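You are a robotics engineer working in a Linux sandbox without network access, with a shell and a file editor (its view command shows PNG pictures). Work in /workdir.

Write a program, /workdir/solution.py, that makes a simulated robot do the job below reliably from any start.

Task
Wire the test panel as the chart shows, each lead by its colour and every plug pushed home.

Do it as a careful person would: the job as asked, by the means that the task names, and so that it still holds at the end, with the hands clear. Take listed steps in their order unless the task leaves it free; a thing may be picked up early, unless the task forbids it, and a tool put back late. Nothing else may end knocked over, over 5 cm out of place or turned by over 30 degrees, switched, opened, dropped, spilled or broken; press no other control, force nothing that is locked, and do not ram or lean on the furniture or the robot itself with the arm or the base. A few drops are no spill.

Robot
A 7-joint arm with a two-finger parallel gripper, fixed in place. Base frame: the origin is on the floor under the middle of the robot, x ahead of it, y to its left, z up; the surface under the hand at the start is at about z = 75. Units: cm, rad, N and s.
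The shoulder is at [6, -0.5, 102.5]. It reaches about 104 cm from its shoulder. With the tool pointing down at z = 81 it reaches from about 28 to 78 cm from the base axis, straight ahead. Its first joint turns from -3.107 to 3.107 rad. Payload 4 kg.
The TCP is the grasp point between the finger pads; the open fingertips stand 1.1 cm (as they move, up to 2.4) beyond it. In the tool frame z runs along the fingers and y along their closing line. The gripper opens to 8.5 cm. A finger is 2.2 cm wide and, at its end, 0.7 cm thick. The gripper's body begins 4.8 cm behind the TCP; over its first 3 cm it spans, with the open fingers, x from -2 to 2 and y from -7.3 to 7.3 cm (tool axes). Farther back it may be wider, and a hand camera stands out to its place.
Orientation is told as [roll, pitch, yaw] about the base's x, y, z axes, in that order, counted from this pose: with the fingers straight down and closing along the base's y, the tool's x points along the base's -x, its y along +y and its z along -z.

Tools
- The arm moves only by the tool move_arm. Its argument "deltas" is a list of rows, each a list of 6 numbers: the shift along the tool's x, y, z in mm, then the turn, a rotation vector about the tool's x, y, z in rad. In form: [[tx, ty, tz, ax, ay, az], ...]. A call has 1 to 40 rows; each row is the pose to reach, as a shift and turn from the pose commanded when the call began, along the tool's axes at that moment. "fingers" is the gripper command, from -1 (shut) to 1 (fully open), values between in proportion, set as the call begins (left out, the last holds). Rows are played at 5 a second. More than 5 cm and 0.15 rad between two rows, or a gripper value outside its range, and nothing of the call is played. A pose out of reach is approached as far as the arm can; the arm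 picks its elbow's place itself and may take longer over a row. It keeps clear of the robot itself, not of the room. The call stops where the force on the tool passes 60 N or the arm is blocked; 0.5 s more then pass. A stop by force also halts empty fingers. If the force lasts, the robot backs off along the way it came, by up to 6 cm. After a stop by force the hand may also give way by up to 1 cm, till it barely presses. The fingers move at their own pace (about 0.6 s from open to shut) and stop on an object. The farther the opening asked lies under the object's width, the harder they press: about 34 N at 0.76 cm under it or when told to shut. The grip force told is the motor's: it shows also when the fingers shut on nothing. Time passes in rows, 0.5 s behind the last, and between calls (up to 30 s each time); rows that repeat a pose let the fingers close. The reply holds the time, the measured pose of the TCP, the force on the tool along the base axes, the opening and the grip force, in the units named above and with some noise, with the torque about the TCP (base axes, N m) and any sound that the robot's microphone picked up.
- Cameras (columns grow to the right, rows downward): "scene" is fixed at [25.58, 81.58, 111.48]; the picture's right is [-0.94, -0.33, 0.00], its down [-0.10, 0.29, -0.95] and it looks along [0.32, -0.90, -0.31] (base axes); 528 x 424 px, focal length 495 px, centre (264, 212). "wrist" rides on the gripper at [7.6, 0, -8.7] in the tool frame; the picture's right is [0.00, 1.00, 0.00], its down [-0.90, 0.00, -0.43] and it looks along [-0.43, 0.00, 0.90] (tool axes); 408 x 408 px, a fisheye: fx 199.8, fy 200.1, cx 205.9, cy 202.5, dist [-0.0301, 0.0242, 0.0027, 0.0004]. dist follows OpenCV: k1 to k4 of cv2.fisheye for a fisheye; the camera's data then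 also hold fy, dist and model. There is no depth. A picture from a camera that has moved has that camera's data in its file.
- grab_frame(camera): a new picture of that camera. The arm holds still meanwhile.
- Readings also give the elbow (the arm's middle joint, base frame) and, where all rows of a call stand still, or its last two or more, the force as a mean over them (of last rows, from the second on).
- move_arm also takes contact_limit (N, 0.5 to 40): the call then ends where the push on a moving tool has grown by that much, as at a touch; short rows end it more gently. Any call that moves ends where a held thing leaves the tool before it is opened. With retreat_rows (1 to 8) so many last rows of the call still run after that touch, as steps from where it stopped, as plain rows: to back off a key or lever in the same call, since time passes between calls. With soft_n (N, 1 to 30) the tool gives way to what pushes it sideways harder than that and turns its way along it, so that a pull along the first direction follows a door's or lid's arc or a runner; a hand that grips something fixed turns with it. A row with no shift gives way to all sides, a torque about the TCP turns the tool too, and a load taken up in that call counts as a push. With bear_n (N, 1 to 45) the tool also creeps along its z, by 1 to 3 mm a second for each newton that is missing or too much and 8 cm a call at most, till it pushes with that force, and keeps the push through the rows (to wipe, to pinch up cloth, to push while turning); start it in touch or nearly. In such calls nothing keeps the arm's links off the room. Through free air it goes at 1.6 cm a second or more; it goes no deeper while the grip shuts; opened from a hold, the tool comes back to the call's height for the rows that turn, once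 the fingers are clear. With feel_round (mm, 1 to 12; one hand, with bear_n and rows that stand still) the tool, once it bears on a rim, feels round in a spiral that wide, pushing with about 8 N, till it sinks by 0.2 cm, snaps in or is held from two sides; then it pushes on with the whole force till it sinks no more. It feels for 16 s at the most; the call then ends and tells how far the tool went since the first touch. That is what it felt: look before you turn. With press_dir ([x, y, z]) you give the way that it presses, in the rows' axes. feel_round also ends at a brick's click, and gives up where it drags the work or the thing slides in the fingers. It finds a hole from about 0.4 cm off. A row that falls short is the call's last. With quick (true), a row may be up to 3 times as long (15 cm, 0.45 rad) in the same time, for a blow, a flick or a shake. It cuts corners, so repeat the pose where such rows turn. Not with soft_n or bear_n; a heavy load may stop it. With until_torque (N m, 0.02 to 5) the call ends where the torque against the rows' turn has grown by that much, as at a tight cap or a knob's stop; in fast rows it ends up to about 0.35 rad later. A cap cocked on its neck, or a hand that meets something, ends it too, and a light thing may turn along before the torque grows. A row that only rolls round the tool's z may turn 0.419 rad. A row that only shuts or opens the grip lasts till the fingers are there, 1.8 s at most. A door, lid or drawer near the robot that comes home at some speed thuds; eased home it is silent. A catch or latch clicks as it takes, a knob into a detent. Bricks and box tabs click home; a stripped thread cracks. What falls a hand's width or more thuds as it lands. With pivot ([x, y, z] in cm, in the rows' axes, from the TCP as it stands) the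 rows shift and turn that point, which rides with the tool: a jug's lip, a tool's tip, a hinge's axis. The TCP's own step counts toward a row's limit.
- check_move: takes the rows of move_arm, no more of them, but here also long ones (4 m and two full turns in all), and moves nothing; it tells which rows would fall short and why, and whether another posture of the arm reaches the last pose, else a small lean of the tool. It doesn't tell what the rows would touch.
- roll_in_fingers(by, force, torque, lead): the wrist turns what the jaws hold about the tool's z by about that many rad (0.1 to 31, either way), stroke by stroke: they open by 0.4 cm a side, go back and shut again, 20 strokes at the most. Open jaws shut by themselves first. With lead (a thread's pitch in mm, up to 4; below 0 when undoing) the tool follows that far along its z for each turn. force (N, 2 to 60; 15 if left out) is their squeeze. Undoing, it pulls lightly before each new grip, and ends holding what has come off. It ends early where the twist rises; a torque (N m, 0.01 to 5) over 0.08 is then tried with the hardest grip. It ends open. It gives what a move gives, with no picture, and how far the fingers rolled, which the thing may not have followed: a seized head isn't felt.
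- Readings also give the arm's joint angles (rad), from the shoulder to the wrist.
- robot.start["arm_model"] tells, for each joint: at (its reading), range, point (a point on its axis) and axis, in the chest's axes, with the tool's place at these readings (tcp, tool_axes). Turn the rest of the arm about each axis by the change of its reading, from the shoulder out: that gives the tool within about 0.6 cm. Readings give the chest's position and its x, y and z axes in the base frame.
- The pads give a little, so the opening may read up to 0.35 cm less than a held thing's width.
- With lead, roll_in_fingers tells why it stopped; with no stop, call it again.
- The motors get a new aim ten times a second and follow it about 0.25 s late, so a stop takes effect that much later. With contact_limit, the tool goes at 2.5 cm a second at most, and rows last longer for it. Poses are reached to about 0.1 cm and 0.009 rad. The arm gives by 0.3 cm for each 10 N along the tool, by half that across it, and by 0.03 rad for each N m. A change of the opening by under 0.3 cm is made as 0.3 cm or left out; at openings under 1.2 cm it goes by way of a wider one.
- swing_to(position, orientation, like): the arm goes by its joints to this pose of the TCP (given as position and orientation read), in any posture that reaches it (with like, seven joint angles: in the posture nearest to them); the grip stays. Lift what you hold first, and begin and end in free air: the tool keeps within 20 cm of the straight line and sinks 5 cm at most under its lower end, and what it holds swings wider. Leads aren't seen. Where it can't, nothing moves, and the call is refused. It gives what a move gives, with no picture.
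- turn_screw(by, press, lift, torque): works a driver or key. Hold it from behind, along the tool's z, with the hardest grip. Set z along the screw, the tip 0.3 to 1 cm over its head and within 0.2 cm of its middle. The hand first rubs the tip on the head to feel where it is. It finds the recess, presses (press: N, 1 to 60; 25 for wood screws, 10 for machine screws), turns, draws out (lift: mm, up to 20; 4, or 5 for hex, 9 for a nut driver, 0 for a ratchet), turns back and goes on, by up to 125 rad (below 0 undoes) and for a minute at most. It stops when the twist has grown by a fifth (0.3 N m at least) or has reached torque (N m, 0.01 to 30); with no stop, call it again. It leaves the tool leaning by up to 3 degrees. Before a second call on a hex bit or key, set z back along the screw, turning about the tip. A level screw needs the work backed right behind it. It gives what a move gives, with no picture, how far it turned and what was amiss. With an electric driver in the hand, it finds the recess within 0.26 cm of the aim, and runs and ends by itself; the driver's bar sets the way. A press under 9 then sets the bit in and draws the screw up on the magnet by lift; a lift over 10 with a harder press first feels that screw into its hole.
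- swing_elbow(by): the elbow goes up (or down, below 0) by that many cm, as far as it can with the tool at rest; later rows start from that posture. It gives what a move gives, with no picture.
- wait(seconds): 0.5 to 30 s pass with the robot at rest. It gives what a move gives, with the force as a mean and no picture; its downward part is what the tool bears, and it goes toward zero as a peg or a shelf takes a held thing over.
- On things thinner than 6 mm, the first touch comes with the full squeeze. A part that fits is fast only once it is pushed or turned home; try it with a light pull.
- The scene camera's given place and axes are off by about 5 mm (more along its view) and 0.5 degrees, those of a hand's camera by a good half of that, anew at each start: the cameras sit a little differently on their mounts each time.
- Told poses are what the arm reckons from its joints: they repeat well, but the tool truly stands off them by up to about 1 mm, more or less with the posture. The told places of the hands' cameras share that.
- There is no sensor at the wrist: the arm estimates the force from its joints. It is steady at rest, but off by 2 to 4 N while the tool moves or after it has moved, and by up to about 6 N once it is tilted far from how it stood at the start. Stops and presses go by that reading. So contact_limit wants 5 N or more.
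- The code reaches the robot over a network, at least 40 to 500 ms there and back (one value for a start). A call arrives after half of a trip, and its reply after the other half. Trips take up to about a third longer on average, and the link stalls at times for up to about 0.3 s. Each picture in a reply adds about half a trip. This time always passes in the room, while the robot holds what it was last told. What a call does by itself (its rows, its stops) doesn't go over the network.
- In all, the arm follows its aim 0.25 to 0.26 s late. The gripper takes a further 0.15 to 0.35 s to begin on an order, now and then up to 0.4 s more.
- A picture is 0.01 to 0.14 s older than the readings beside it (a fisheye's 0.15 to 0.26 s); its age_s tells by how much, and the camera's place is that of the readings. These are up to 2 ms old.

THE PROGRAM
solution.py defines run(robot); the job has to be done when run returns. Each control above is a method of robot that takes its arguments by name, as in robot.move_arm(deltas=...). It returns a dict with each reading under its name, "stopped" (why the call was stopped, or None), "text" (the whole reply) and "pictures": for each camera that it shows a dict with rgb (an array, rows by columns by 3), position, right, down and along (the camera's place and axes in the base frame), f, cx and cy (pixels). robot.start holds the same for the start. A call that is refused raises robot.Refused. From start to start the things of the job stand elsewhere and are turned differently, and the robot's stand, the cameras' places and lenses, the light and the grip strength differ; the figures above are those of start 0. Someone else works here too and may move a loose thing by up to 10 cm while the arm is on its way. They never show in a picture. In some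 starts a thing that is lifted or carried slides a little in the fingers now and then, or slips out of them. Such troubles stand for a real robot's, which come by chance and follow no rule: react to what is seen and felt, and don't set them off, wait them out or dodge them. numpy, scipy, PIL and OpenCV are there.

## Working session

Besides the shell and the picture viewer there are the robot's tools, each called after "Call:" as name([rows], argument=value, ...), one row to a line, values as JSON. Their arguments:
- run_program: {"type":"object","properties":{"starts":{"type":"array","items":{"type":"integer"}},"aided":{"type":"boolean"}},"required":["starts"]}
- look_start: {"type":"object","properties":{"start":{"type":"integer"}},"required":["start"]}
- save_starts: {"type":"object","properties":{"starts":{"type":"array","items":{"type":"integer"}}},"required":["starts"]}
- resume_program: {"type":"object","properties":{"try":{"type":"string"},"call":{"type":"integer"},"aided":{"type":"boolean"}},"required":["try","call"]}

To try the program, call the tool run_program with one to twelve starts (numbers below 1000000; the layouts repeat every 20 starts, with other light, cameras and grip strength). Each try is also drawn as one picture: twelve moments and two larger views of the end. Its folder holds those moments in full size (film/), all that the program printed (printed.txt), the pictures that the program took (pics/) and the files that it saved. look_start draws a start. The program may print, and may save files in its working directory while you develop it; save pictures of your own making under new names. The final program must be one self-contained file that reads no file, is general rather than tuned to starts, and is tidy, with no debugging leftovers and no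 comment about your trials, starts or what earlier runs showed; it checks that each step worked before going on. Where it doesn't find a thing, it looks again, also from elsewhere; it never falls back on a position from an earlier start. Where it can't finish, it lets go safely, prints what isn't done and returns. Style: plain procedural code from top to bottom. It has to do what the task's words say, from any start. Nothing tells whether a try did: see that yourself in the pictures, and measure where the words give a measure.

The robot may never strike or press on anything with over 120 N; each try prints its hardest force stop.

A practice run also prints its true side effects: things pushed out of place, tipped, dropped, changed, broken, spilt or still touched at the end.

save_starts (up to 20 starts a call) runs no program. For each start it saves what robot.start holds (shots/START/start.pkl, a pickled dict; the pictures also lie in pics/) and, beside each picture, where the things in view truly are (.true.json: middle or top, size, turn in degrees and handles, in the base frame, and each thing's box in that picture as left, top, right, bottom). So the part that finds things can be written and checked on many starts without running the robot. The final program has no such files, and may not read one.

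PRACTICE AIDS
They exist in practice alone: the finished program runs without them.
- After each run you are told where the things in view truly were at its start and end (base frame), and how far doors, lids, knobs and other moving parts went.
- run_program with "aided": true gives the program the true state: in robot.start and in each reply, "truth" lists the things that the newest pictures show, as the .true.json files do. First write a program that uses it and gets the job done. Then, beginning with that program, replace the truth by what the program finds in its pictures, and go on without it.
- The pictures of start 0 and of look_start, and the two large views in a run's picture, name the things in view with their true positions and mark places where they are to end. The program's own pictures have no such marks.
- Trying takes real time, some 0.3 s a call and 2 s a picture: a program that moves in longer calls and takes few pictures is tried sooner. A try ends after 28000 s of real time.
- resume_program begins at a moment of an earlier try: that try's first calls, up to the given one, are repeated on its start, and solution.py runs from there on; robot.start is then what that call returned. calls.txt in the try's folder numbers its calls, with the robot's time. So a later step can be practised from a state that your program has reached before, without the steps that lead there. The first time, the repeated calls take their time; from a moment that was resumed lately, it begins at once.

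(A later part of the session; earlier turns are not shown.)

```bash
cd /workdir && cat parts/p6_job.py
```

```text
# ---------------------------------------------------------------- looking

def measure_panel(job, first_view):
    """Spots the panel in a picture, then fits its pose and the hand camera's mount to pictures from all round.

    Returns the picture that shows the chart, or None.
    """
    job["panel"], score = rough_panel(first_view)
    if score < 0.5:
        return None
    swing_clear(job)
    above = panel_pose(job, [-6, 0, 21], np.pi, -0.3)
    side = np.sign(winding(job, *above, 0.0))
    travel(job, [above], side, rest=2)
    views = [look(job)]
    job["panel"], match = lock_on_panel(views[0], job["panel"])
    if match < 0.6:
        return None
    for point, swing, lean in [([0, 0, 9], np.pi, -0.6), ([0, -8 * side, 11], side * np.pi / 2, 0), ([-8, 0, 10], 0, 0),
                               ([-3, 0, 7], 0, 0.55), ([0, 8 * side, 11], -side * np.pi / 2, 0)]:
        goal = panel_pose(job, point, swing, lean)
        travel(job, [goal], side, rest=2)
        if not arrived(job, goal, 6.0, 0.4):
            travel(job, [(job["tool"][0] + 12 * UP, job["tool"][1])])
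            return None
        views.append(look(job))
    job["panel"], job["mount"], count, error = adjust([view["raw"] for view in views], job["panel"])
    job["table"] = job["panel"]["at"][2] - PANEL_HEIGHT
    job["gains"] = colour_gains(views, job["panel"])
    say("panel", job["panel"]["at"], score, match, count, error, job["gains"])
    return views[4] if count >= 16 and error < 0.5 else None


def find_panel(job):
    """Looks for the panel with the scene camera, then with the hand's as it goes round. Returns the chart's picture, or None."""
    view = measure_panel(job, make_view(job["robot"].start["pictures"]["scene"])) or measure_panel(job, look(job))
    bearings = [-1.4, -0.7, 0.0, 0.7]
    while bearings and not view:
        bearing = min(bearings, key=lambda bearing: abs(bearing - np.arctan2(*job["tool"][0][1::-1])))
        bearings.remove(bearing)
        arc = np.linspace(np.arctan2(*job["tool"][0][1::-1]), bearing, 4)[1:]
        travel(job, [(turn(a * UP) @ [48, 0, NOMINAL_TABLE + 30], tool_axes(a, 0.6)) for a in arc], rest=2)
        view = measure_panel(job, look(job))
    return view


def read_chart(job, view):
    """The sockets for each colour. White and red fit one link each; the chart's bars tell the other two."""
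    foot = on_panel(job["panel"], [13, 0, -PANEL_HEIGHT])
    sheet = job["panel"]["axes"] @ turn([0, -0.94, 0])
    left, right = (project(view, plane_grid(foot, sheet, (3, 16), span, 3)) for span in ((2, 18), (-18, -2)))
    bars = colour_map(view, "blue", job["gains"]) - colour_map(view, "yellow", job["gains"])
    balance = sample(bars, left).sum() - sample(bars, right).sum()
    say("chart", float(balance))
    return dict(zip(("white", "red", "blue", "yellow") if balance > 0 else ("white", "red", "yellow", "blue"), LINKS))


def survey(job, colour, anchor, attempt):
    """Looks down on the table, from other places at each attempt. Lists the lead's loose plugs: (pose, picture)."""
    u, v = [(-25, 0), (-22, 7), (-27, -7)][attempt % 3]
    found, job["overview"] = [], []
    for side in [SOCKETS[anchor][1] + 6] if anchor else [18, -18]:
        travel(job, hop_to(job, panel_pose(job, [u, v + side, 16]), 18), rest=2, fingers=opening(3.0))
        view = look(job)
        job["overview"].append(view)
        for score, pose in spot_plugs(view, colour, job["gains"], job["panel"]):
            if anchor and (pose[0] - on_panel(job["panel"], SOCKETS[anchor])) @ pose[1][:, 0] < 0:
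                pose = nudged(pose, np.array([0, 0, 0, 0, 0, np.pi]))
            if not anchor or np.linalg.norm(pose[0] - on_panel(job["panel"], SOCKETS[anchor])) < 30:
                found.append((score - 0.004 * np.linalg.norm(pose[0] - view["at"]), pose, view))
    plugs = []
    for score, pose, view in sorted(found, key=lambda item: -item[0]):
        if score > 0.22 and all(np.linalg.norm(pose[0] - other[0]) > 5 for other, _ in plugs):
            plugs.append((pose, view))
            say("  spotted", colour, round(score, 2), in_panel(job["panel"], pose[0]))
    return plugs[:2 + attempt // 2]


def locate(job, colour, pose, first_view, likeness):
    """Looks closely from two sides at a spotted plug. Returns its pose and the pictures, or None if it isn't that like one."""
    middle, across = place_points(pose, [-1.3, 0, 0]), pose[1][:, 1]
    heading = np.arctan2(pose[1][1, 0], pose[1][0, 0])
    goals = [view_pose(job, middle, offset, heading) for offset in (9 * across, -9 * across)]
    views = []
    for goal in sorted(filter(None, goals), key=lambda goal: np.linalg.norm(goal[0] - job["tool"][0])):
        travel(job, hop_to(job, goal, 16 if job["seated"] else 8), rest=2)
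        views.append(look(job))
    views += [first_view] * (len(views) < 2)
    ray = (first_view["at"] - middle) / (first_view["at"] - middle)[2]
    slack = [1, 1, 1, 0.01, 0.5, 0.5]
    guesses = [nudged((pose[0] + ray * height, pose[1]), np.array([0, 0, 0, 0, pitch, 0]))
               for height, pitch in ((0, 0), (0.7, 0.3), (1.4, 0.6), (2.2, 0.9))]
    pose, _ = max((fit_outline(views, colour, job["gains"], guess, slack, (4.0,)) for guess in guesses), key=lambda fit: fit[1])
    fits = []
    for roll in (0, 0.8) if PLUGS[colour]["round"] else (0, 0.8, 1.57, -0.8):
        rolled, match = fit_outline(views, colour, job["gains"], (pose[0], pose[1] @ turn([roll, 0, 0])), slack, (3.0, 2.0))
        fits.append((*fit_faces(views, colour, rolled, [0.5, 0.5, 0.5, 0.7, 0.3, 0.3]), match))
    pose, cost, _ = min(fits, key=lambda fit: fit[1])
    report(job, colour, pose, "faces", [(round(c, 1), roll_of(p), round(m, 2)) for p, c, m in fits])
    if max(fit[2] for fit in fits) < likeness or not np.isfinite(cost):
        return None
    thick = PLUGS[colour]["grip"][2]
    if abs(pose[1][2, 0]) < 0.09 and place_points(pose, [-1.3, 0, 0])[2] - job["table"] < thick + 0.15:
        if abs(pose[1][2, 1]) < 0.25 or PLUGS[colour]["round"]:
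            pose = (np.array([*pose[0][:2], job["table"] + thick]), turn(np.arctan2(pose[1][1, 0], pose[1][0, 0]) * UP))
    return pose, views


def plugs_in_place(job):
    """The sockets in which pictures from two sides show a plug of the right colour."""
    shares = dict.fromkeys(SOCKETS, 0.0)
    for v in (9, -9):
        travel(job, hop_to(job, panel_pose(job, [-17, v, 12], 0, 0.5), 18), rest=2, fingers=opening(3.0))
        view = look(job)
        for colour, link in job["leads"].items():
            for socket in link:
                face = on_panel(job["panel"], SOCKETS[socket]) + plane_grid(
                    0, job["panel"]["axes"][:, [2, 1]], (0.8, 2.4), (-0.4, 0.4), 5)
                shares[socket] = max(shares[socket], sample(colour_map(view, colour, job["gains"]), project(view, face)).mean())
    say("shares", {k: round(float(x), 2) for k, x in shares.items()})
    return {socket for socket, share in shares.items() if share > 0.5}


# ---------------------------------------------------------------- taking and laying down

def still_there(job, colour, pose):
    """Whether a last look from close by shows the plug where it was."""
    view = look(job)
    seen, match = fit_outline([view], colour, job["gains"], pose, [1, 1, 1, 0.01, 0.05, 0.1], (3.0, 2.0))
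    aside = np.cross(place_points(seen, [-1.3, 0, 0]) - place_points(pose, [-1.3, 0, 0]), unit(pose[0] - view["at"]))
    say("  confirm", round(match, 2), np.linalg.norm(aside), (seen[0] - pose[0]) @ pose[1])
    return match > 0.6 and np.linalg.norm(aside) < 0.4


def square_grip(job, colour):
    """Whether the opening is that of a plug held by its narrow sides. A round-tipped one may be held any way."""
    _, wide, thick, _ = PLUGS[colour]["grip"]
    widest = np.hypot(wide, thick) if PLUGS[colour]["round"] else wide
    return 2 * wide - 0.2 < job["width"] < 2 * widest + 0.15


def take(job, colour, pose, plans, anyhow=False):
    """Grips a plug by the first of the plans that is in reach. Returns its pose in tool axes, or None."""
    for plan in plans:
        (point, axes), away = plan["tool"], plan["away"]
        way = hop_to(job, (point + 3 * away, axes), 14 if job["seated"] else 10)
        if in_reach(job, way + [(point, axes)]):
            break
    else:
        return None
    say("  plan", plan["cost"], "open", plan["opening"], "slant %.0f" % np.degrees(np.arccos(plan["hold"][1][0, 0])), "up", away[2], "stretch", stretch(job, plan["tool"]))
    if not travel(job, way, rest=3, fingers=opening(plan["opening"])) or not still_there(job, colour, pose):
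        return None
    travel(job, [(point + away, axes)], step=1.0)
    travel(job, [(point, axes)], rest=2, step=0.25, contact_limit=8)
    shut_gently(job, plan["width"])
    hold = ((plan["plug"] - job["tool"][0]) @ job["tool"][1] * [1, 0, 1], plan["hold"][1])
    say("  gripped", job["width"], "short", (job["tool"][0] - point) @ pose[1])
    good = 0.7 < job["width"] < 2.3 if anyhow else square_grip(job, colour) and (job["tool"][0] - point) @ away < 0.45
    if not good:
        set_fingers(job, plan["opening"])
        travel(job, [eased(job, (point + 5 * away, axes))])
        return None
    travel(job, [eased(job, (point + 2 * away + 3 * UP, axes))], step=1.5)
    check_hold(job, colour, hold)
    return hold


def holding(job):
    return abs(job["reply"]["width"] - job["width"]) < 0.2


def let_go(job):
    """Opens the fingers a little and draws them back: over the panel along the tool, over the table upward."""
    set_fingers(job, job["width"] + 1.2)
    point, axes = job["tool"]
    back = -axes[:, 2] if in_panel(job["panel"], point)[0] > BLOCKS["board"][0] else 0.5 * UP
    travel(job, [eased(job, (point + 7 * back, axes)), eased(job, (point + 12 * back + 4 * UP, axes))], step=2.5)


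def draw_out(job, colour, hold, anchor, twist):
    """Straightens and twists the lead whose other plug is in `anchor`. Returns the tool's pose that lays the held one down.

    A lead that comes taut may have loosened that plug, which is then to be plugged in anew.
    """
    def spot(swing, ahead, height):
        return np.array([*SOCKETS[anchor][:2], height]) + turn(np.radians(swing) * UP) @ [ahead, 0, 0]

    upright = min((hold[1] @ turn([k * np.pi / 2, 0, 0]) for k in range(4)), key=lambda axes: axes[2, 2])
    swing = min((178, 166, 190, 154), key=lambda swing: crowding(job, colour, on_panel(job["panel"], spot(swing, 24, 0))) // 0.02)
    high, side = SOCKETS[anchor][2] + 3.8, np.sign(job["winding"])
    near, twisted, straight, rest = (
        eased(job, plug_pose(job, (hold[0], upright @ turn([share * twist, 0, 0])), spot(swing, ahead, height), swing, 0))
        for ahead, height, share in ((19, high, 0), (25, high, 1), (FAR, high, 1), (BACK, 0.8 - PANEL_HEIGHT, REST)))
    travel(job, [near, twisted], side, rest=2, step=2)
    travel(job, [straight], side, rest=3, step=0.2, contact_limit=6)
    say("  taut", held_at(job, hold) - SOCKETS[anchor], swing, twist, job["reply"]["contact_force"], job["reply"]["stopped"])
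    peek(job, "taut")
    if job["reply"]["stopped"]:
        job["misses"] = RETRIES
    return above_table(job, rest)


def lay_down(job, colour, hold, anchor, twist=0.0):
    """Lays the held plug on a clear spot, with its lead drawn out straight behind it."""
    (point, axes), tool = job["tool"], None
    ahead = job["panel"]["axes"][:, 0] * min(0, -14 - in_panel(job["panel"], point)[0])
    travel(job, [(point + 4 * UP, axes)])
    if job["reply"]["width"] > 0.15 and anchor:
        travel(job, [(point + 4 * UP + ahead / 2, axes)], step=3)
        tool = draw_out(job, colour, hold, anchor, twist)
    elif job["reply"]["width"] > 0.15:
        tool, forward = plan_rest(job, colour, hold)
        if tool:
            travel(job, [(point + 6 * UP + 1.5 * ahead, axes)], step=3)
            travel(job, hop_to(job, (tool[0] - 22 * forward + 25 * UP, tool[1]), 28), rest=6, step=3)
    say("  lay down", tool and in_panel(job["panel"], tool[0]), job["reply"]["width"])
    if tool:
        travel(job, [(tool[0] + 2.5 * UP, tool[1])], np.sign(job["winding"]), step=2)
        travel(job, [tool], step=0.5, contact_limit=8)
        job["laid"] = job["tool"][0]
    let_go(job)
    peek(job, "laid down")


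def fetch(job, colour, socket, anchor, attempt):
    """Takes a loose plug so that it can go into the socket. Returns its pose in tool axes, or None.

    A plug that lies badly is laid down anew instead; a free lead by each end in turn.
    """
    slants = (50, 46, 42, 38) if SOCKETS[socket][0] > 0 else (50, 46, 42, 38, 34)
    options, awkward = [], []
    for rank, (pose, view) in enumerate(survey(job, colour, anchor, attempt)):
        plans = [] if anchor else plan_grip(job, colour, pose, clutter_map(job, [view], colour, pose[0]), slants)
        cost = plans[0]["cost"] if plans else 20
        if job["laid"] is not None and np.linalg.norm(pose[0] - job["laid"]) < 7:
            cost -= 20
        options.append((0.1 * rank + cost + 30 * (np.linalg.norm(pose[0] - job["tried"]) < 3.5), pose, view))
    for _, pose, view in sorted(options, key=lambda option: option[0]):
        found = locate(job, colour, pose, view, 0.67 if anchor else 0.72)
        if found:
            pose, clutter = found[0], clutter_map(job, found[1], colour, found[0][0])
            plans = plan_grip(job, colour, pose, clutter, slants)
            say("  plans", [round(float(plan["cost"]), 1) for plan in plans[:3]])
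            handy = pose[1][:2, 0] @ job["panel"]["axes"][:2, 0] < -0.5 * np.linalg.norm(pose[1][:2, 0]) if anchor else attempt % 3 < 2
            if handy and plans and plans[0]["cost"] < (3 + 1.5 * attempt if anchor else 6 + min(attempt, 2)):
                job["tried"] = pose[0]
                return take(job, colour, pose, plans)
            awkward.append((pose, clutter))
            if anchor:
                break
    for pose, clutter in awkward[1::-1] if job["laid"] is not None else awkward:
        hold = take(job, colour, pose, plan_grip(job, colour, pose, clutter, (25, 12, 0), True), True)
        if hold:
            roll = wrap(2 * np.arctan2(pose[1][2, 1], pose[1][2, 2])) / 2
            lay_down(job, colour, hold, anchor, np.clip(roll, -0.9, 0.9))
            if not anchor:
                job["misses"] = -1
            break
    return None


# ---------------------------------------------------------------- plugging in

def plug_pose(job, hold, point, swing=180, pitch=88):
    """The tool's pose for a held plug at a point in panel axes. In degrees, the plug is turned by `swing`
    from pointing along u, and pitched down."""
    axes = turn(np.radians(swing) * UP) @ turn([0, np.radians(pitch), 0])
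    return tool_for(hold, on_panel(job["panel"], point), job["panel"]["axes"] @ axes)


def trail(job, hold, socket, way):
    """Lifts the whole lead and draws it to the socket in one of the TRAILS; its far plug stays on the table."""
    (u, v, w), (ahead, left, midway, aside, swing) = SOCKETS[socket], way
    point, axes = job["tool"]
    start = in_panel(job["panel"], point)
    stops = [plug_pose(job, hold, [u - share * ahead, v + np.interp(share, [0, 0.58, 1], [aside, midway, left]), height], swing, pitch)
             for share, height, pitch in ((0.7, 22, 50), (1, 22, 20), (0.86, 15.5, 25), (0.58, 8.5, 40), (0.23, 5, 73), (0, w + 4.5, 85))]
    if start[0] > BLOCKS["board"][0] and abs(start[1]) < 20:
        lift = [plug_pose(job, hold, [-8, start[1], 13], 180, 70), stops[0]]
    else:
        lift = [(point + 8 * UP, tool_axes(heading_of(axes))), plug_pose(job, hold, [-20, v + 12, 21], 90, 50)]
    travel(job, lift + [eased(job, stops[1])], rest=8, step=3)
    say("  trail", way)
    peek(job, "hang")
    stops = stops[2:] + [plug_pose(job, hold, [u, v, w + 2.4])]
    return holding(job) and travel(job, [eased(job, pose) for pose in stops], step=1.5)


def carry(job, hold, socket):
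    """Brings the second plug from the table to above its socket."""
    u, v, w = SOCKETS[socket]
    between = (v + in_panel(job["panel"], job["tool"][0])[1]) / 2
    ways = [([-11, between, 6], 170, 55), ([-7, v, 7], 180, 85), ([u, v, 5], 180, 88), ([u, v, w + 2.4], 180, 88)]
    return holding(job) and travel(job, [eased(job, plug_pose(job, hold, *way)) for way in ways], step=2.0)


def push_line(job):
    """The way to aim a push: the slanted arm yields to the back, so it leans to the front."""
    return job["panel"]["axes"] @ unit(np.array([-0.25, 0, -1]))


def held_at(job, hold):
    """The held plug's place in panel axes."""
    return in_panel(job["panel"], place_points(job["tool"], hold[0]))


def press(job, hold, force, pitch=90):
    """Bears down on a plug in its socket, with the hand at that pitch, and eases off. Returns the plug's place."""
    axes = job["tool"][1]
    lean = turn_between(axes, plug_pose(job, hold, held_at(job, hold), 180, pitch)[1]) @ axes
    rows = [[0, 0, 0, *(share * lean).tolist()] for share in ramp(np.arange(22), -1, 5)]
    way = (push_line(job) @ axes).tolist()
    note(job, job["robot"].move_arm(deltas=rows, bear_n=job["idle"] + force, press_dir=way, pivot=hold[0].tolist()))
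    note(job, job["robot"].move_arm(deltas=[[0] * 6] * 8, bear_n=max(job["idle"] + 3, 1), press_dir=way))
    return held_at(job, hold)


def zero_force(job):
    """Keeps what the force along the push reads in free air."""
    job["idle"] = float(np.clip(-push_line(job) @ job["reply"]["contact_force"], -5, 6))


def withdraw(job):
    """Draws the held plug out of its socket. Tells whether it came."""
    point, axes = job["tool"]
    travel(job, [(point - 2.0 * push_line(job), axes)], step=0.25, contact_limit=35)
    say("  pulled", job["tool"][0] - point, job["heard"], job["reply"]["width"])
    came = "pop" in job["heard"] or job["tool"][0][2] > point[2] + 1.5
    job["heard"] -= {"pop", "snap"}
    return came


def prod(job, colour, hold, socket, shift):
    """Sets the plug down that far beside the socket's middle and bears on it lightly.

    Returns where its tip then is, counted from the socket.
    """
    place = np.array(SOCKETS[socket]) + [0, 0, PLUGS[colour]["tip"][0]]
    above = plug_pose(job, hold, place + [*shift, 0.45])
    point, axes = job["tool"]
    travel(job, [(point + max(0, above[0][2] + 0.3 - point[2]) * UP, axes), (above[0] + 0.3 * UP, above[1])], rest=1, step=0.5)
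    travel(job, [above], rest=2)
    zero_force(job)
    point, axes = job["tool"][0] - 0.35 * UP, job["tool"][1]
    travel(job, [(point, axes), (point + 2.5 * push_line(job), axes)], step=0.15, contact_limit=12)
    return held_at(job, hold) - place


def feel_rim(job, colour, hold, socket):
    """The height at which the tip stands on the socket's rim. A high reading may be the cable, so it tries both sides."""
    height = prod(job, colour, hold, socket, [0, -0.9])[2]
    return height if height < 0.25 else min(height, prod(job, colour, hold, socket, [0, 0.9])[2])


def seat(job, colour, hold, socket, rim):
    """Presses a plug whose tip is in the hole, harder and askew if it jams. Returns its height, counted from `rim`."""
    for force, pitch in ((22, 90), (25, 94), (25, 86), (28, 92)):
        height = press(job, hold, force, pitch)[2] - SOCKETS[socket][2] - rim
        say("  push" if pitch == 90 else "  rock", socket, 0, "%.2f" % height, held_at(job, hold) - SOCKETS[socket], job["heard"], job["reply"]["contact_force"] @ job["panel"]["axes"])
        check_hold(job, colour, hold)
        if "snap" in job["heard"] or height < 0.2:
            break
    return height


def push_home(job, colour, hold, socket):
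    """Prods for the hole, always at the likeliest place, and pushes the plug in.

    Returns "home" if it clicked and sank by the length of its tip, "caught" if it stopped just short, as on
    its own cable, or "missed" if no hole is found, as when the plug has slid or tilted in the fingers.
    """
    check_hold(job, colour, hold)
    shifts = np.mgrid[-0.7:0.71:0.04, -0.6:0.61:0.04].reshape(2, -1).T

    def catch(spots):
        return np.exp(-(((spots[..., None, :] - shifts) / 0.11) ** 4).sum(-1))

    chance, reach = np.exp(-0.5 * ((shifts / [0.2, 0.14]) ** 2).sum(1)), catch(shifts)
    job["heard"].discard("snap")
    for _ in range(2):
        rim = feel_rim(job, colour, hold, socket)
        say("  rim", rim)
        for _ in range(9):
            if rim < -0.45 or not holding(job):
                check_hold(job, colour, hold)
                return "missed"
            shift = shifts[(reach @ chance).argmax()]
            tip = prod(job, colour, hold, socket, shift)
            say("  prod", shift, tip)
            chance *= (1 - 0.9 * catch(tip[:2])) * (1 - 0.3 * catch(shift))
            if tip[2] < rim - 0.27:
                height = seat(job, colour, hold, socket, rim)
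                if "snap" in job["heard"] and -0.45 < height < 0.04:
                    return "home"
                if not withdraw(job) or height < 0.2:
                    return "caught"
                break
    check_hold(job, colour, hold)
    return "missed"


def regrip(job, colour, socket):
    """Grips the plug that sits in the socket. Returns its pose in tool axes, or None."""
    _, wide, thick, _ = PLUGS[colour]["grip"]
    hold = hold_for(np.radians(50), thick + 0.1, 0.5)
    point, axes = plug_pose(job, hold, SOCKETS[socket], 180, 90)
    if not travel(job, hop_to(job, (point - 12 * axes[:, 2] + 2 * UP, axes), 18), fingers=opening(2.8)):
        return None
    travel(job, [(point - 4 * axes[:, 2], axes)], rest=2, step=2)
    zero_force(job)
    travel(job, [(point, axes)], rest=2, step=0.5, contact_limit=10)
    shut_gently(job, 2 * wide)
    say("  regrip", socket, job["width"], job["tool"][0] - point)
    if arrived(job, (point, axes), 0.4):
        if square_grip(job, colour):
            return hold
        if job["width"] < 0.7:
            job["seated"].discard(socket)
    let_go(job)
    return None


def pull_out(job, colour, socket):
    """Unplugs a lead to lay it anew. Returns the plug's pose in tool axes, or None."""
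    hold = regrip(job, colour, socket)
    if not hold:
        return None
    point, axes = job["tool"]
    if not withdraw(job):
        let_go(job)
        return None
    travel(job, [(point + 3.5 * UP, axes)], step=0.5)
    job["seated"].discard(socket)
    return hold


def check_plugs(job):
    """Looks at the panel. Plugs that aren't seen, or all if one was heard to come loose, are felt and pressed."""
    unwind(job)
    doubtful = job["seated"] - plugs_in_place(job) or job["seated"] & set(SOCKETS if "pop" in job["heard"] else ())
    say("  doubtful", doubtful, job["heard"])
    job["heard"].discard("pop")
    for colour, link in job["leads"].items():
        for socket in doubtful.intersection(link):
            hold = regrip(job, colour, socket)
            if hold:
                press(job, hold, 24)
                let_go(job)
            else:
                job["seated"].discard(socket)


def wire_lead(job, colour):
    """Plugs in both ends of a lead. Where the second end is not to be had, it unplugs the first and lays it anew."""
    link, job["misses"], job["laid"] = job["leads"][colour], 0, None
    ways, relay = cycle(TRAILS[link[0]]), cycle((False, False, True))
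    job["colour"] = colour
    for attempt in range(30):
        if "pop" in job["heard"]:
            check_plugs(job)
        inside = [socket for socket in link if socket in job["seated"]]
        if len(inside) == 2 or job["reply"]["time"] > PATIENCE:
            return
        say("=====", colour, attempt, inside)
        unwind(job)
        anchor = inside[0] if inside and job["misses"] < RETRIES else None
        socket = link[1] if anchor == link[0] else link[0]
        tries = 1 if anchor else 2
        if inside and not anchor:
            hold, job["misses"] = pull_out(job, colour, inside[0]), 0
            tries = 0 if hold and next(relay) else tries
        else:
            hold = fetch(job, colour, socket, anchor, job["misses"])
        job["misses"] += 1
        if not hold:
            continue
        outcome = None
        for _ in range(tries):
            if holding(job) and (carry(job, hold, socket) if anchor else trail(job, hold, socket, next(ways))):
                outcome = push_home(job, colour, hold, socket)
                say("  outcome", outcome)
            if outcome in ("home", "missed"):
                break
        if outcome == "home":
            job["seated"].add(socket)
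            job["misses"] = 0
            let_go(job)
            peek(job, socket + " in")
        else:
            lay_down(job, colour, hold, anchor)


def wire_panel(job):
    """Wires the leads in turn and checks them; what is missing gets two more rounds."""
    for _ in range(3):
        try:
            for colour in job["leads"]:
                wire_lead(job, colour)
            check_plugs(job)
            if len(job["seated"]) == len(SOCKETS):
                return
        except job["robot"].Refused:
            say("REFUSED", traceback.format_exc())
            let_go(job)


def run(robot):
    job = {"robot": robot, "shoulder": shoulder_place(robot.start), "mount": np.zeros(6), "heard": set(),
           "seated": set(), "tried": np.zeros(3), "width": 3.0, "rng": np.random.default_rng(0)}
    note(job, robot.start)
    view = find_panel(job)
    if not view:
        print("Nothing is wired: the panel was not found.")
        return
    job["leads"] = read_chart(job, view)
    wire_panel(job)
    missing = [socket for socket in SOCKETS if socket not in job["seated"]]
    print("Not done, no plug in: " + ", ".join(missing) if missing else "All four leads are plugged in.")
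```

```bash
cd /workdir && ls runs | tail -30 && cat dev/sm2.py && cat dev/final.py && cat dev/mk.py && ls dev
```

```text
057_start136
057_start138
057_start139
057_start141
057_start147
057_start221
057_start234
058_start300
058_start301
058_start302
058_start303
058_start304
058_start305
058_start306
058_start307
058_start308
058_start309
059_start306
060_start306
061_start306
062_start306
063_start221
064_start301
064_start302
064_start303
064_start306
065_start301
066_start306
067_start306
068_start301
import sys,re
for s in sys.argv[2:]:
    t=open(f'runs/{int(sys.argv[1]):03d}_start{s}/log.txt').read(); out=[]; col=None
    for k,p in enumerate(t.split('>> ===== ')[1:]):
        c=p.split()[0]
        if c!=col: out.append('\n '+c[:3].upper()+':'); col=c
        two="['" in p.split('\n')[0]; w=[]
        f=re.findall(r'faces \[(.*?)\] rpy \[(.*?)\]',p)
        if 'regrip' in p.split('>> shares')[0]: w.append('PULL')
        elif two and f: a=[float(x) for x in f[-1][1].split()]; w.append('(%d,%d)r%dp%dh%d'%(*[round(float(x)) for x in f[-1][0].split()[:2]],a[0],a[1],a[2]%360))
        elif not two: w.append('a')
        pl=re.search(r'  plan ([\d.]+) open \S+ slant (\d+)',p)
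        if pl and 'gripped' not in p: w.append('moved')
        if not pl and 'PULL' not in w: w.append('noplan')
        w+=[o[:4] for o in re.findall(r'outcome (\w+)',p)]
        for m in re.finditer(r'taut \[(.*?)\] (\d+) (\S+) \[.*?\] (\w+)',p):
            x=[float(v) for v in m[1].split()]; w.append('D%s%s'%(m[2],'' if m[4]=='None' else '!%.0f'%((x[0]**2+x[1]**2)**.5)))
        if not two and 'lay down' in p: w.append('lay')
        out.append('-'.join(w)+';')
    print(s,' '.join(out))
"""final.py: builds solution.py from the parts without the development lines"""
import glob,re
text=''.join(open(f).read() for f in sorted(glob.glob('parts/p*.py')))
lines=[l for l in text.split('\n') if not re.match(r'\s*(say|peek|report|check_hold)\(|\s*job\["colour"\] =',l)]
text='\n'.join(lines)
for a,b in (('for attempt in range(30):','for _ in range(30):'),('def seat(job, colour, hold','def seat(job, hold'),('seat(job, colour, hold','seat(job, hold')):
    assert text.count(a)==1,a; text=text.replace(a,b)
compile(text,'solution.py','exec'); open('solution.py','w').write(text)
print(len(lines),'lines; longest',max(map(len,lines)))
"""mk.py main [run_start time]: builds solution.py; with a run, embeds the job state at that time and prints the call number"""
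import sys,glob,pickle
text=''.join(open(f).read() for f in sorted(glob.glob('parts/p*.py')))+open('dev/dbg.py').read()
if len(sys.argv)>2:
    n,s=sys.argv[2].split('_'); run=f'runs/{int(n):03d}_start{s}'; t=float(sys.argv[3])
    jobs=pickle.load(open(run+'/jobs.pkl','rb')); key=min(jobs,key=lambda k:abs(k-t))
    text+='\nSTATE = %r\n'%jobs[key]
    calls=[l.split() for l in open(run+'/calls.txt') if l[0].isdigit()]
    print(run,min((c for c in calls if c[3]=='move_arm'),key=lambda c:abs(float(c[1])-key)),key)
text+=open(f'dev/{sys.argv[1]}.py').read()
compile(text,'solution.py','exec'); open('solution.py','w').write(text)
ba0.pkl
ba0.py
base.py
brief.sh
crop.py
dbg.py
e1.py
ed.py
final.py
final_v47.py
final_v49.py
geo.py
hist.py
ik.py
lg.sh
lib.py
lk.py
lk2.py
lk3.py
loose.py
m_a.py
m_k.py
m_p.py
m_q.py
m_s.py
m_t.py
main1.py
main10.py
main2.py
main3.py
main3q.py
main4.py
main5.py
main5x.py
main6.py
main7.py
main8.py
main9.py
mk.py
pan.py
pf.py
pl.sh
pp.sh
pq.sh
pr.py
pre.py
pre2.py
pu.py
resume.py
sheet.png
sheet.py
show.py
sm.py
sm2.py
state.py
sv.py
t1.py
t10.py
t11.py
t12.py
t13.py
t14.py
t15.py
t16.py
t2.py
t3.py
t4.py
t5.py
t6.py
t7.py
t8.py
t9.py
tags.py
tr.sh
trs.py
```

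```bash
cd /workdir && cat parts/p1_geom.py parts/p4_plan.py parts/p5_motion.py
```

```text
"""Wires the drive test panel with its four leads.

Lengths are in cm. A pose is a point and a 3 x 3 matrix whose columns are its axes.
Panel axes: u from its front edge to its back, v to the left along it, w up. Their origin
lies on the controller's top, amid its four sockets.
Plug axes: x the way it points, y across its broad side, z across its flat side. Their
origin is the middle of the grip's front face, which ends up on the socket.
"""
from contextlib import suppress
from itertools import cycle, product

import cv2
import numpy as np
from scipy import ndimage
from scipy.optimize import least_squares
from scipy.spatial.transform import Rotation

UP = np.array([0.0, 0.0, 1.0])
TOOL_DOWN = np.diag([-1.0, 1.0, -1.0])
NOMINAL_TABLE = 75.0
CAMERA = np.array([7.6, 0.0, -8.7])  # the hand camera, in tool axes
WRIST = 31.0  # from the TCP back to the wrist
UPPER_ARM, FOREARM = 42.1, 31.4
PATIENCE = 3600.0  # seconds after which no new attempt is begun
RETRIES = 5  # attempts at a lead's second plug before its first is plugged in anew
FINGER_ROW = 226  # below this row the hand's picture shows the gripper

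# The chart's four links, each with the socket first that leaves room for the loose end on
# its left. The back row comes first, because the hand reaches it across the front row.
LINKS = [("USB", "COMPUTER"), ("POWER", "12 V POWER"), ("M1", "SHOULDER"), ("ELBOW", "M2")]

# The panel. Blocks are (u from, u to, v from, v to, w of the top).
PANEL_HEIGHT = 4.42
BLOCKS = {
    "board": (-7.4, 11.6, -25.0, 25.0, -3.65),
    "controller": (-4.7, 5.05, -6.85, 6.85, 0.0),
    "fins": (-3.3, 3.1, -1.6, 1.6, 0.7),
    "shoulder": (-5.95, 0.2, 10.5, 22.3, -0.8),
    "elbow": (-5.95, 0.2, -22.3, -10.5, -0.8),
    "shoulder motor": (-4.9, -0.5, 17.2, 21.6, 3.3),
    "elbow motor": (-4.9, -0.5, -21.6, -17.2, 3.3),
    "computer": (3.6, 9.65, 11.4, 21.4, -0.6),
    "supply": (3.75, 9.65, -21.7, -11.0, 0.15),
}
SOCKETS = {
    "M1": (-2.0, 4.5, 0.0), "M2": (-2.0, -4.5, 0.0),
    "USB": (2.0, 4.5, 0.0), "POWER": (2.0, -4.5, 0.0),
    "SHOULDER": (-2.0, 12.9, -0.8), "ELBOW": (-2.0, -12.9, -0.8),
    "COMPUTER": (7.52, 13.9, -0.6), "12 V POWER": (7.45, -13.4, 0.15),
}
HOLES = {"M1": (0.95, 1.35), "M2": (0.95, 1.35), "SHOULDER": (0.95, 1.35), "ELBOW": (0.95, 1.35),
         "USB": (0.6, 1.35), "COMPUTER": (0.6, 1.35), "POWER": (0.7,), "12 V POWER": (0.7,)}

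# The plugs: the grip's length, half width, half thickness and edge radius; the metal tip's
# length, half width and half thickness. A tapering sleeve joins the grip to the cable.
DRIVE_PLUG = {"grip": (2.6, 0.75, 0.6, 0.12), "tip": (1.2, 0.6, 0.4), "round": False}
PLUGS = {"blue": DRIVE_PLUG, "yellow": DRIVE_PLUG,
         "white": {"grip": (2.5, 0.8, 0.45, 0.12), "tip": (0.9, 0.6, 0.23), "round": False},
         "red": {"grip": (2.6, 0.55, 0.55, 0.28), "tip": (0.9, 0.28, 0.28), "round": True}}
SLEEVE = 1.1
# Ways to draw a lead to its first socket, each of which rolls the far plug differently: how far in front
# and to the left of the socket it hangs, how far left it is laid half way and at the end, and the plug's swing.
TRAILS = {
    "USB": [(30, 7.5, 5.2, 1.2, 172), (30, -3.5, -3, -2, 183), (24, 9, 8, 2, 165), (27, 4, 4, 2.5, 180), (25, -2, -3, -2, 188)],
    "POWER": [(30, 8.0, 5.0, 0.3, 174), (26, 4, 4, 2, 175), (30, -3.5, -3, -2, 183)],
    "M1": [(26, 6.5, 4.3, 1.2, 172), (20, 9.5, 9, 2, 165), (26, -3.4, -2.8, -2, 183), (21, 2, 3, 2, 175), (20, -4, -5, -2, 192)],
    "ELBOW": [(20, 15, 10, 2, 165), (20, 12, 9.5, 2, 165), (21, 3, 4, 2, 175), (20, -4, -5, -2, 192), (26, -3.4, -2.8, -2, 183)],
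}
WOOD = np.array([1.0, 0.885, 0.71])  # the table's hue where the white lead looks white


# ---------------------------------------------------------------- geometry and cameras

def turn(vector):
    return cv2.Rodrigues(np.asarray(vector, float))[0]


def turn_between(a, b):
    """Rotation vector, in base axes, that takes the axes a to the axes b."""
    return Rotation.from_matrix(b @ a.T).as_rotvec()


def unit(v):
    return v / np.linalg.norm(v)


def wrap(angle):
    return (angle + np.pi) % (2 * np.pi) - np.pi


def make_view(picture, mount=np.zeros(6)):
    """A picture with its camera, the camera's pose corrected by `mount` (shift, turn)."""
    left, _, right = np.linalg.svd(np.array([picture["right"], picture["down"], picture["along"]], float).T)
    axes = left @ right
    return {"rgb": np.asarray(picture["rgb"], np.float32), "raw": picture,
            "at": np.array(picture["position"], float) + axes @ mount[:3], "axes": axes @ turn(mount[3:]),
            "f": np.array([picture["f"], picture.get("fy", picture["f"])]),
            "centre": np.array([picture["cx"], picture["cy"]]) - 0.5, "dist": picture.get("dist"),
            "fisheye": picture.get("model") == "fisheye"}


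def project(view, points):
    """Pixel places of points; what lies behind a plain lens lands far outside the picture."""
    q = (np.asarray(points, float) - view["at"]) @ view["axes"]
    if not view["fisheye"]:
        return view["centre"] + view["f"] * q[..., :2] / np.maximum(q[..., 2:], 1e-3)
    radius = np.hypot(q[..., 0], q[..., 1]) + 1e-9
    angle = np.arctan2(radius, q[..., 2])
    k, a2 = view["dist"], np.minimum(angle, 1.5) ** 2
    bent = angle * (1 + a2 * (k[0] + a2 * (k[1] + a2 * (k[2] + a2 * k[3]))))
    return view["centre"] + view["f"] * q[..., :2] * (bent / radius)[..., None]


def sample(image, pixels):
    pixels = np.clip(pixels, -1e4, 1e4).astype(np.float32)
    return cv2.remap(image, pixels[..., 0], pixels[..., 1], cv2.INTER_LINEAR)


def plane_grid(origin, axes, u_range, v_range, per_cm):
    """Points of a plane; rows run along the first axis, columns along the second."""
    u = np.arange(round(u_range[0] * per_cm), round(u_range[1] * per_cm) + 1) / per_cm
    v = np.arange(round(v_range[0] * per_cm), round(v_range[1] * per_cm) + 1) / per_cm
    return origin + u[:, None, None] * axes[:, 0] + v[None, :, None] * axes[:, 1]


def on_panel(panel, point):
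    return panel["at"] + np.asarray(point, float) @ panel["axes"].T


def in_panel(panel, point):
    return (np.asarray(point, float) - panel["at"]) @ panel["axes"]


def ramp(x, low, high):
    return np.clip((x - low) / (high - low), 0, 1)


def to_plane(view, pixel, height):
    """The point at that height which the fisheye shows at that pixel."""
    flat = (np.asarray(pixel, float) - view["centre"]) / view["f"]
    angle = bent = np.linalg.norm(flat) + 1e-9
    for _ in range(8):
        angle = bent / np.polyval([*view["dist"][::-1], 1], angle ** 2)
    ray = view["axes"] @ [*(flat * np.sin(angle) / bent), np.cos(angle)]
    return view["at"] + ray * (height - view["at"][2]) / ray[2]


# ---------------------------------------------------------------- planning a grip

def gripper_points(width):
    """Points on the outside of the hand at that opening, in tool axes."""
    half, tip = width / 2, 2.4 - 0.018 * width ** 2
    rings = [(tip - back, 1.1, y) for back, outer in ((0, 0.7), (0.6, 1.0), (1.2, 1.35), (2.5, 1.35), (4.0, 1.35))
             for y in (half, half + outer / 2, half + outer)]
    links = np.array([(tip - 4.4, 1.4, half + 3.1), (-4.5, 2.0, 5.0 + half / 2), (-6.5, 2.0, 6.7 + half / 7), (-8, 2.0, 6.0)])
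    rings += [*links, *(links[1:] + links[:-1]) / 2, *(links * [1, 1, 0.6])]
    points = [(x, side * y, z) for z, wide, y in rings for x in (-wide, -wide / 2, 0, wide) for side in (-1, 1)]
    points += [(radius * np.cos(a), radius * np.sin(a), z) for a in np.arange(12) * np.pi / 6
               for z, radius in ((-8, 3.8), (-12, 4.0), (-16, 4.7), (-23, 4.7), (-31, 5.0))]
    for xs, ys, zs in (((-5.5,), (-2, 2), (-12, -8)), ((6.5, 10), (-1.5, 1.5), (-11.7, -8.3)),
                       ((8.2,), (-4.6, 0, 4.6), (-16.5, -14))):
        points += [(x, y, z) for x in xs for y in ys for z in zs]
    return np.array(points)


def room_round(job, points, arches=False):
    """The least distance of points from the table, and from the things on the panel and behind it."""
    local = in_panel(job["panel"], points)
    height = local[:, 2] + PANEL_HEIGHT
    boxes = list(BLOCKS.values())
    for u, v, w in map(SOCKETS.get, job["seated"]):
        boxes += [(u - 0.6, u + 0.6, v - 0.8, v + 0.8, w + 2.6), (u - 0.4, u + 0.4, v - 0.4, v + 0.4, w + 4.2)]
    boxes += [(-6, 11, -17, 17, 12)] if arches and job["seated"] else []
    u0, u1, v0, v1, top = np.array(boxes).T[..., None]
    u, v, w = local.T
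    return height.min(), min(np.max([u0 - u, u - u1, v0 - v, v - v1, w - top], 0).min(),
                             (0.8 * (13 - u) + 0.58 * height).min())


def stretch(job, tool):
    """The distance from the shoulder to the wrist at that pose of the tool."""
    return np.linalg.norm(tool[0] - WRIST * tool[1][:, 2] - job["shoulder"])


def strained(job, tool, margin=0.0):
    """Whether a pose of the tool needs a straight elbow or a fully bent wrist, or comes within `margin` of it."""
    reach = stretch(job, tool)
    if reach > 72.3 - margin:
        return True
    along = (tool[0] - WRIST * tool[1][:, 2] - job["shoulder"]) / reach
    droop = np.arccos(np.clip((reach ** 2 + FOREARM ** 2 - UPPER_ARM ** 2) / (2 * reach * FOREARM), -1, 1))
    forearm = np.cos(droop) * along + np.sin(droop) * unit(along * along[2] - UP)
    return forearm @ tool[1][:, 2] < np.cos(2.0 - 0.05 * margin)


def eased(job, pose):
    """The pose with the tool turned upright as far as the arm needs to hold it at ease."""
    tilt = turn_between(pose[1], tool_axes(heading_of(pose[1])))
    poses = [(pose[0], turn(share * tilt) @ pose[1]) for share in np.linspace(0, 1, 9)]
    return next((pose for pose in poses if not strained(job, pose, 2.0)), poses[-1])


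def clutter_map(job, views, colour, centre):
    """Heights of the other loose leads above the table round `centre`, five cells to the cm."""
    heights = np.zeros((121, 121), np.float32)
    loose = [other for other, link in job["leads"].items() if other != colour and not set(link) <= job["seated"]]
    for view, other in product(views, loose):
        for level, top, size in ((0.2, 0.4, 1), (0.8, 1.25, 4)):
            grid = plane_grid(np.array([*centre[:2], job["table"] + level]), np.eye(3), (-12, 12), (-12, 12), 5)
            pixels = project(view, grid)
            covered = (sample(colour_map(view, other, job["gains"]), pixels) > 0.45) & (pixels[..., 1] < FINGER_ROW)
            covered &= in_panel(job["panel"], grid)[..., 0] < BLOCKS["board"][0]
            heights = np.maximum(heights, top * ndimage.binary_opening(covered, np.ones((size, size))))
    return centre, ndimage.grey_dilation(heights, 2)


def tool_for(hold, point, axes):
    """The tool's pose that puts a held plug at this pose; `hold` is the plug's pose in tool axes."""
    tool = axes @ hold[1].T
    return point - tool @ hold[0], tool


def hold_for(slant, depth, back=0.3):
    """A plug's pose between the fingers. They come from its top and behind, `slant` off its top's normal,
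    reach `depth` below its axis and end `back` behind the grip's front face."""
    c, s = np.cos(slant), np.sin(slant)
    axes = np.array([[c, 0, s], [0, -1, 0], [s, 0, -c]])
    return np.array([-1.1, 0, 2.35]) + axes @ [back + 2.2 * c, 0, depth], axes


def plan_grip(job, colour, pose, clutter, slants, edgewise=False):
    """The best ways to take a plug at one of these slants, by its narrow sides or, `edgewise`, by any two.

    The fingers may come a little askew, as they straighten the plug when they shut.
    """
    _, wide, thick, _ = PLUGS[colour]["grip"]
    centre, heights = clutter
    ways, plans = [], []
    for quarter, roll, yaw, slant, sink, play in product(
            range(0, 4, 1 if edgewise or PLUGS[colour]["round"] else 2), (0, -0.12, 0.12, -0.25, 0.25),
            (0, -0.2, 0.2, -0.4, 0.4), slants, (0.6, 0.25, -0.08, -0.4), (0.65, 0.4)):
        plug = nudged(nudged(pose, np.array([0, 0, 0, quarter * np.pi / 2 + roll, 0, 0])), np.array([0, 0, 0, 0, 0, yaw]))
        cost = 10 * abs(roll) + 5 * abs(yaw) + 0.07 * (slants[0] - slant) + 1.5 * (0.65 - play)
        cost += np.interp(sink, [-0.4, -0.08, 0.6], [2.0, 0.4, 0]) + (1 - plug[1][2, 2])
        if plug[1][2, 2] > 0.45:
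            ways.append((cost, plug, quarter % 2, slant, sink, play + 1.5 * abs(yaw), 0.3 + 0.5 * abs(yaw)))
    for cost, plug, odd, slant, sink, play, back in sorted(ways, key=lambda way: way[0]):
        if len(plans) >= 10 and cost > plans[9]["cost"]:
            break
        across, down = (thick, wide) if odd else (wide, thick)
        play = max(play, np.hypot(wide, thick) - across + 0.3)
        hold = hold_for(np.radians(slant), down + sink, back)
        tool, away = tool_for(hold, *plug), plug[1][:, 2]
        points = place_points(tool, gripper_points(2 * (across + play)))
        if strained(job, tool) or points[:, 2].min() < job["table"] + 0.03:
            continue
        points = np.concatenate([points + lift * away for lift in (0, 1.5, 3)])
        floor, room = room_round(job, points)
        if room < 0.35:
            continue
        points = np.concatenate([points, place_points(tool, gripper_points(2 * across + 0.3))])
        cells = np.clip(np.round((points[:, :2] - centre[:2]) * 5).astype(int) + 60, 0, 120)
        cost += 12 * max(0, (heights[cells[:, 0], cells[:, 1]] - points[:, 2] + job["table"]).max())
        cost += 2 * max(0, 1 - room) + 2 * max(0, 0.5 - floor) * (sink > 0) + 0.4 * max(0, stretch(job, tool) - 70)
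        plans.append({"cost": cost, "tool": tool, "away": away, "opening": 2 * (across + play), "width": 2 * across,
                      "hold": (hold[0], hold[1] @ turn([odd * edgewise * np.pi / 2, 0, 0])), "plug": plug[0]})
        plans.sort(key=lambda plan: plan["cost"])
    return plans[:10]


def crowding(job, colour, point):
    """The mean height of other leads round a point of the table."""
    return clutter_map(job, job["overview"], colour, point)[1][42:79, 42:79].mean()


def above_table(job, tool, lift=0.0):
    """The pose raised by `lift`, or as much more as keeps the opening hand off the table."""
    lowest = place_points(tool, gripper_points(3.0))[:, 2].min()
    return tool[0] + max(lift, job["table"] + 0.3 - lowest) * UP, tool[1]


def plan_rest(job, colour, hold):
    """The tool's pose that lays the held plug of a free lead flat on a clear spot, and the way that the plug then points."""
    options = []
    for u, v, side in product((-16, -20, -24, -28), (6, 14, 22), (1, -1)):
        point = on_panel(job["panel"], [u, v * side, 0.8 - PANEL_HEIGHT])
        level = job["panel"]["axes"] @ turn(side * np.pi / 2 * UP)
        crowd = crowding(job, colour, point - 1.5 * level[:, 0])
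        for face, roll, pitch in product((0, np.pi), (0, -0.55, 0.55), (0.1, 0.45, 0.8)):
            at, axes = tool_for(hold, point, level @ turn([0, pitch, 0]) @ turn([face + roll, 0, 0]))
            tool = above_table(job, (at, axes), 0.9 * pitch)
            fits = room_round(job, place_points(tool, gripper_points(3.0)))[1] > 0.6 and stretch(job, tool) > 38
            if axes[2, 2] < -0.4 and fits and not strained(job, tool, 1.0):
                cost = 30 * crowd + tool[0][2] - at[2] + abs(roll) + pitch + 0.3 * np.linalg.norm(turn_between(job["tool"][1], axes))
                options.append((cost + 0.4 * job["rng"].random(), tool, level[:, 0]))
    return min(options, key=lambda option: option[0])[1:] if options else (None, None)


def view_pose(job, target, offset, heading):
    """A safe pose of the tool that shows `target` from `offset` beside it, turned near `heading`."""
    best = (np.inf, None)
    for height, swing, lean in product((14, 17, 20, 24), np.arange(-4, 4) * np.pi / 4, (0, -0.3, 0.3)):
        camera = target + offset * height / 14 + height * UP
        ahead = (target - camera) @ [np.cos(heading + swing), np.sin(heading + swing), 0]
        axes = tool_axes(heading + swing, np.arctan2(ahead, height) + 0.17 + lean)
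        tool = (camera - axes @ CAMERA, axes)
        cost = 0.4 * height + abs(swing) + 2 * abs(lean) + 3 * (1 + axes[2, 2])
        if cost < best[0] and stretch(job, tool) > 29 and not strained(job, tool, 4) and abs(winding(job, *tool, 0.0)) < 2.3:
            if min(room_round(job, place_points(tool, gripper_points(3.0)), True)) > 3:
                best = (cost, tool)
    return best[1]


# ---------------------------------------------------------------- moving the arm

def shoulder_place(start):
    return np.array(start["arm_model"]["point"][1]) @ np.array(start["chest axes"], float) + start["chest position"]


def tool_axes(heading, lean=0.0):
    """Fingers down with the camera on the side `heading`, then leaned so that they point that way."""
    return turn((heading + np.pi) * UP) @ turn([0, lean, 0]) @ TOOL_DOWN


def heading_of(axes):
    return np.arctan2(axes[1, 1], axes[0, 1]) + np.pi / 2


def panel_pose(job, point, swing=0.0, lean=0.0):
    """A pose of the tool given in panel axes."""
    axes = job["panel"]["axes"]
    return on_panel(job["panel"], point), tool_axes(np.arctan2(axes[1, 0], axes[0, 0]) + swing, lean)


def winding(job, point, axes, near):
    """How far the hand is turned from the middle of the wrist's range, counted nearest to `near`."""
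    wrist = point - WRIST * axes[:, 2] - job["shoulder"]
    return near + wrap(heading_of(axes) - np.arctan2(wrist[1], wrist[0]) - near)


def note(job, reply):
    """Keeps a reply, the tool's pose in it and the sounds that plugs made."""
    job["reply"] = reply
    job["tool"] = np.array(reply["position"], float), Rotation.from_euler("xyz", reply["orientation"]).as_matrix() @ TOOL_DOWN
    job["winding"] = winding(job, *job["tool"], reply["joint angles"][6] + 0.7 * reply["joint angles"][4])
    job["heard"] |= {word for word in ("snap", "pop") if word in str(reply.get("heard"))}
    return reply


def path_through(job, stops, side=1, step=4.5, swivel=0.14):
    """Poses from the tool's through `stops`, turning the way that the wrist allows.

    Near the end of the wrist's range `side` (1 or -1) tells which end to use.
    """
    poses, wound = [job["tool"]], job["winding"]
    for point, axes in stops:
        start, goal = poses[-1], winding(job, point, axes, wound)
        if abs(goal - wound) > 0.7:
            goal = winding(job, point, axes, 0.85 * side)
        yaw = goal - wound + wrap(heading_of(axes) - heading_of(start[1]) - goal + wound)
        tilt, wound = turn_between(start[1], turn(-yaw * UP) @ axes), goal
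        count = int(max(np.linalg.norm(point - start[0]) / step, np.linalg.norm(yaw * UP + tilt) / swivel)) + 1
        poses += [(start[0] + s * (point - start[0]), turn(s * yaw * UP) @ turn(s * tilt) @ start[1])
                  for s in np.arange(1, count + 1) / count]
    return poses[1:]


def rows_for(start, poses):
    """Rows of move_arm; their turns run on smoothly past half a turn."""
    rows, last = [], np.zeros(3)
    for point, axes in poses:
        vector = turn_between(start[1], axes) @ start[1]
        other = vector * (1 - 2 * np.pi / max(np.linalg.norm(vector), 1e-9))
        last = other if np.linalg.norm(last) > 2 and other @ last > 0 else vector
        rows.append([float(x) for x in (*(10 * (point - start[0]) @ start[1]), *last)])
    return rows


def arrived(job, pose, distance=0.6, angle=0.05):
    point, axes = job["tool"]
    return np.linalg.norm(point - pose[0]) < distance and np.linalg.norm(turn_between(axes, pose[1])) < angle


def travel(job, stops, side=1, rest=0, step=4.5, **options):
    """Moves through the poses `stops` and stays `rest` rows at the last. Tells whether it got there."""
    poses = path_through(job, stops, side, step) + stops[-1:] * rest
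    while True:
        count = 1
        while count < min(40, len(poses)) and np.linalg.norm(turn_between(job["tool"][1], poses[count][1])) < 2.8:
            count += 1
        reply = note(job, job["robot"].move_arm(deltas=rows_for(job["tool"], poses[:count]), **options))
        if reply["stopped"] or count == len(poses) or not arrived(job, poses[count - 1], 2.0, 0.13):
            return arrived(job, stops[-1])
        poses = poses[count - 1:]


def in_reach(job, stops):
    reply = job["robot"].check_move(deltas=rows_for(job["tool"], path_through(job, stops, 1, 9, 0.3)[:40]))
    return "would fall short" not in reply


def raised(job, pose, height):
    return eased(job, (np.array([*pose[0][:2], max(pose[0][2], job["table"] + height)]), pose[1]))


def hop_to(job, goal, height):
    """Stops on the way to a pose, at least that high above the table. The hand swings round upright."""
    def upright(point, axes):
        spots = [point, np.array([*(point - WRIST * axes[:, 2])[:2], point[2]])]
        nearer = min(spots, key=lambda spot: np.linalg.norm(spot - job["shoulder"]))
        return [(nearer, tool_axes(heading_of(axes)))] if axes[2, 2] > -0.85 else []

    start, end = raised(job, job["tool"], height), raised(job, goal, height)
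    return [start, *upright(*start), *upright(*end), end, goal]


def swing_clear(job):
    """Swings the raised, empty hand before the panel, into a posture with all joints mid-range."""
    point, axes = panel_pose(job, [-25, 0, 24])
    bearing = np.arctan2(*(point - job["shoulder"])[1::-1])
    orientation = Rotation.from_matrix(axes @ TOOL_DOWN).as_euler("xyz").tolist()
    posture = [bearing + 0.3, 0.3, 0.35, 1.7, 0, 1.2, winding(job, point, axes, 0.0)]
    if job["tool"][0][2] > NOMINAL_TABLE + 20:
        with suppress(job["robot"].Refused):
            note(job, job["robot"].swing_to(position=point.tolist(), orientation=orientation, like=posture))
    say("  unwound", np.round(job["reply"]["joint angles"], 1))


def unwind(job):
    """Where the wrist or the shoulder has rolled over, lifts the hand and takes a plain posture again."""
    joints, bearing = job["reply"]["joint angles"], np.arctan2(*(job["tool"][0] - job["shoulder"])[1::-1])
    if abs(joints[4]) > 1.3 or abs(joints[0] - bearing) > 1.9:
        travel(job, [raised(job, job["tool"], 28)])
        swing_clear(job)


def opening(width):
    """The gripper command for an opening in cm."""
    return float(np.clip(width / 4.25 - 1, -1, 1))


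def set_fingers(job, width, rows=5):
    return note(job, job["robot"].move_arm(deltas=[[0] * 6] * rows, fingers=opening(width)))["width"]


def shut_gently(job, width):
    """Shuts the fingers on a thing of about that width, in steps, and rises off what gets under them."""
    load = job["reply"]["contact_force"][2]
    for gap in np.arange(job["reply"]["width"] - 0.4, max(width + 0.1, 1.3), -0.4):
        set_fingers(job, gap, 2)
        if job["reply"]["contact_force"][2] > load + 6:
            travel(job, [(job["tool"][0] + 0.15 * UP, job["tool"][1])])
    job["width"] = set_fingers(job, 0)


def look(job):
    return make_view(job["robot"].grab_frame(camera="wrist")["pictures"]["wrist"], job["mount"])
```

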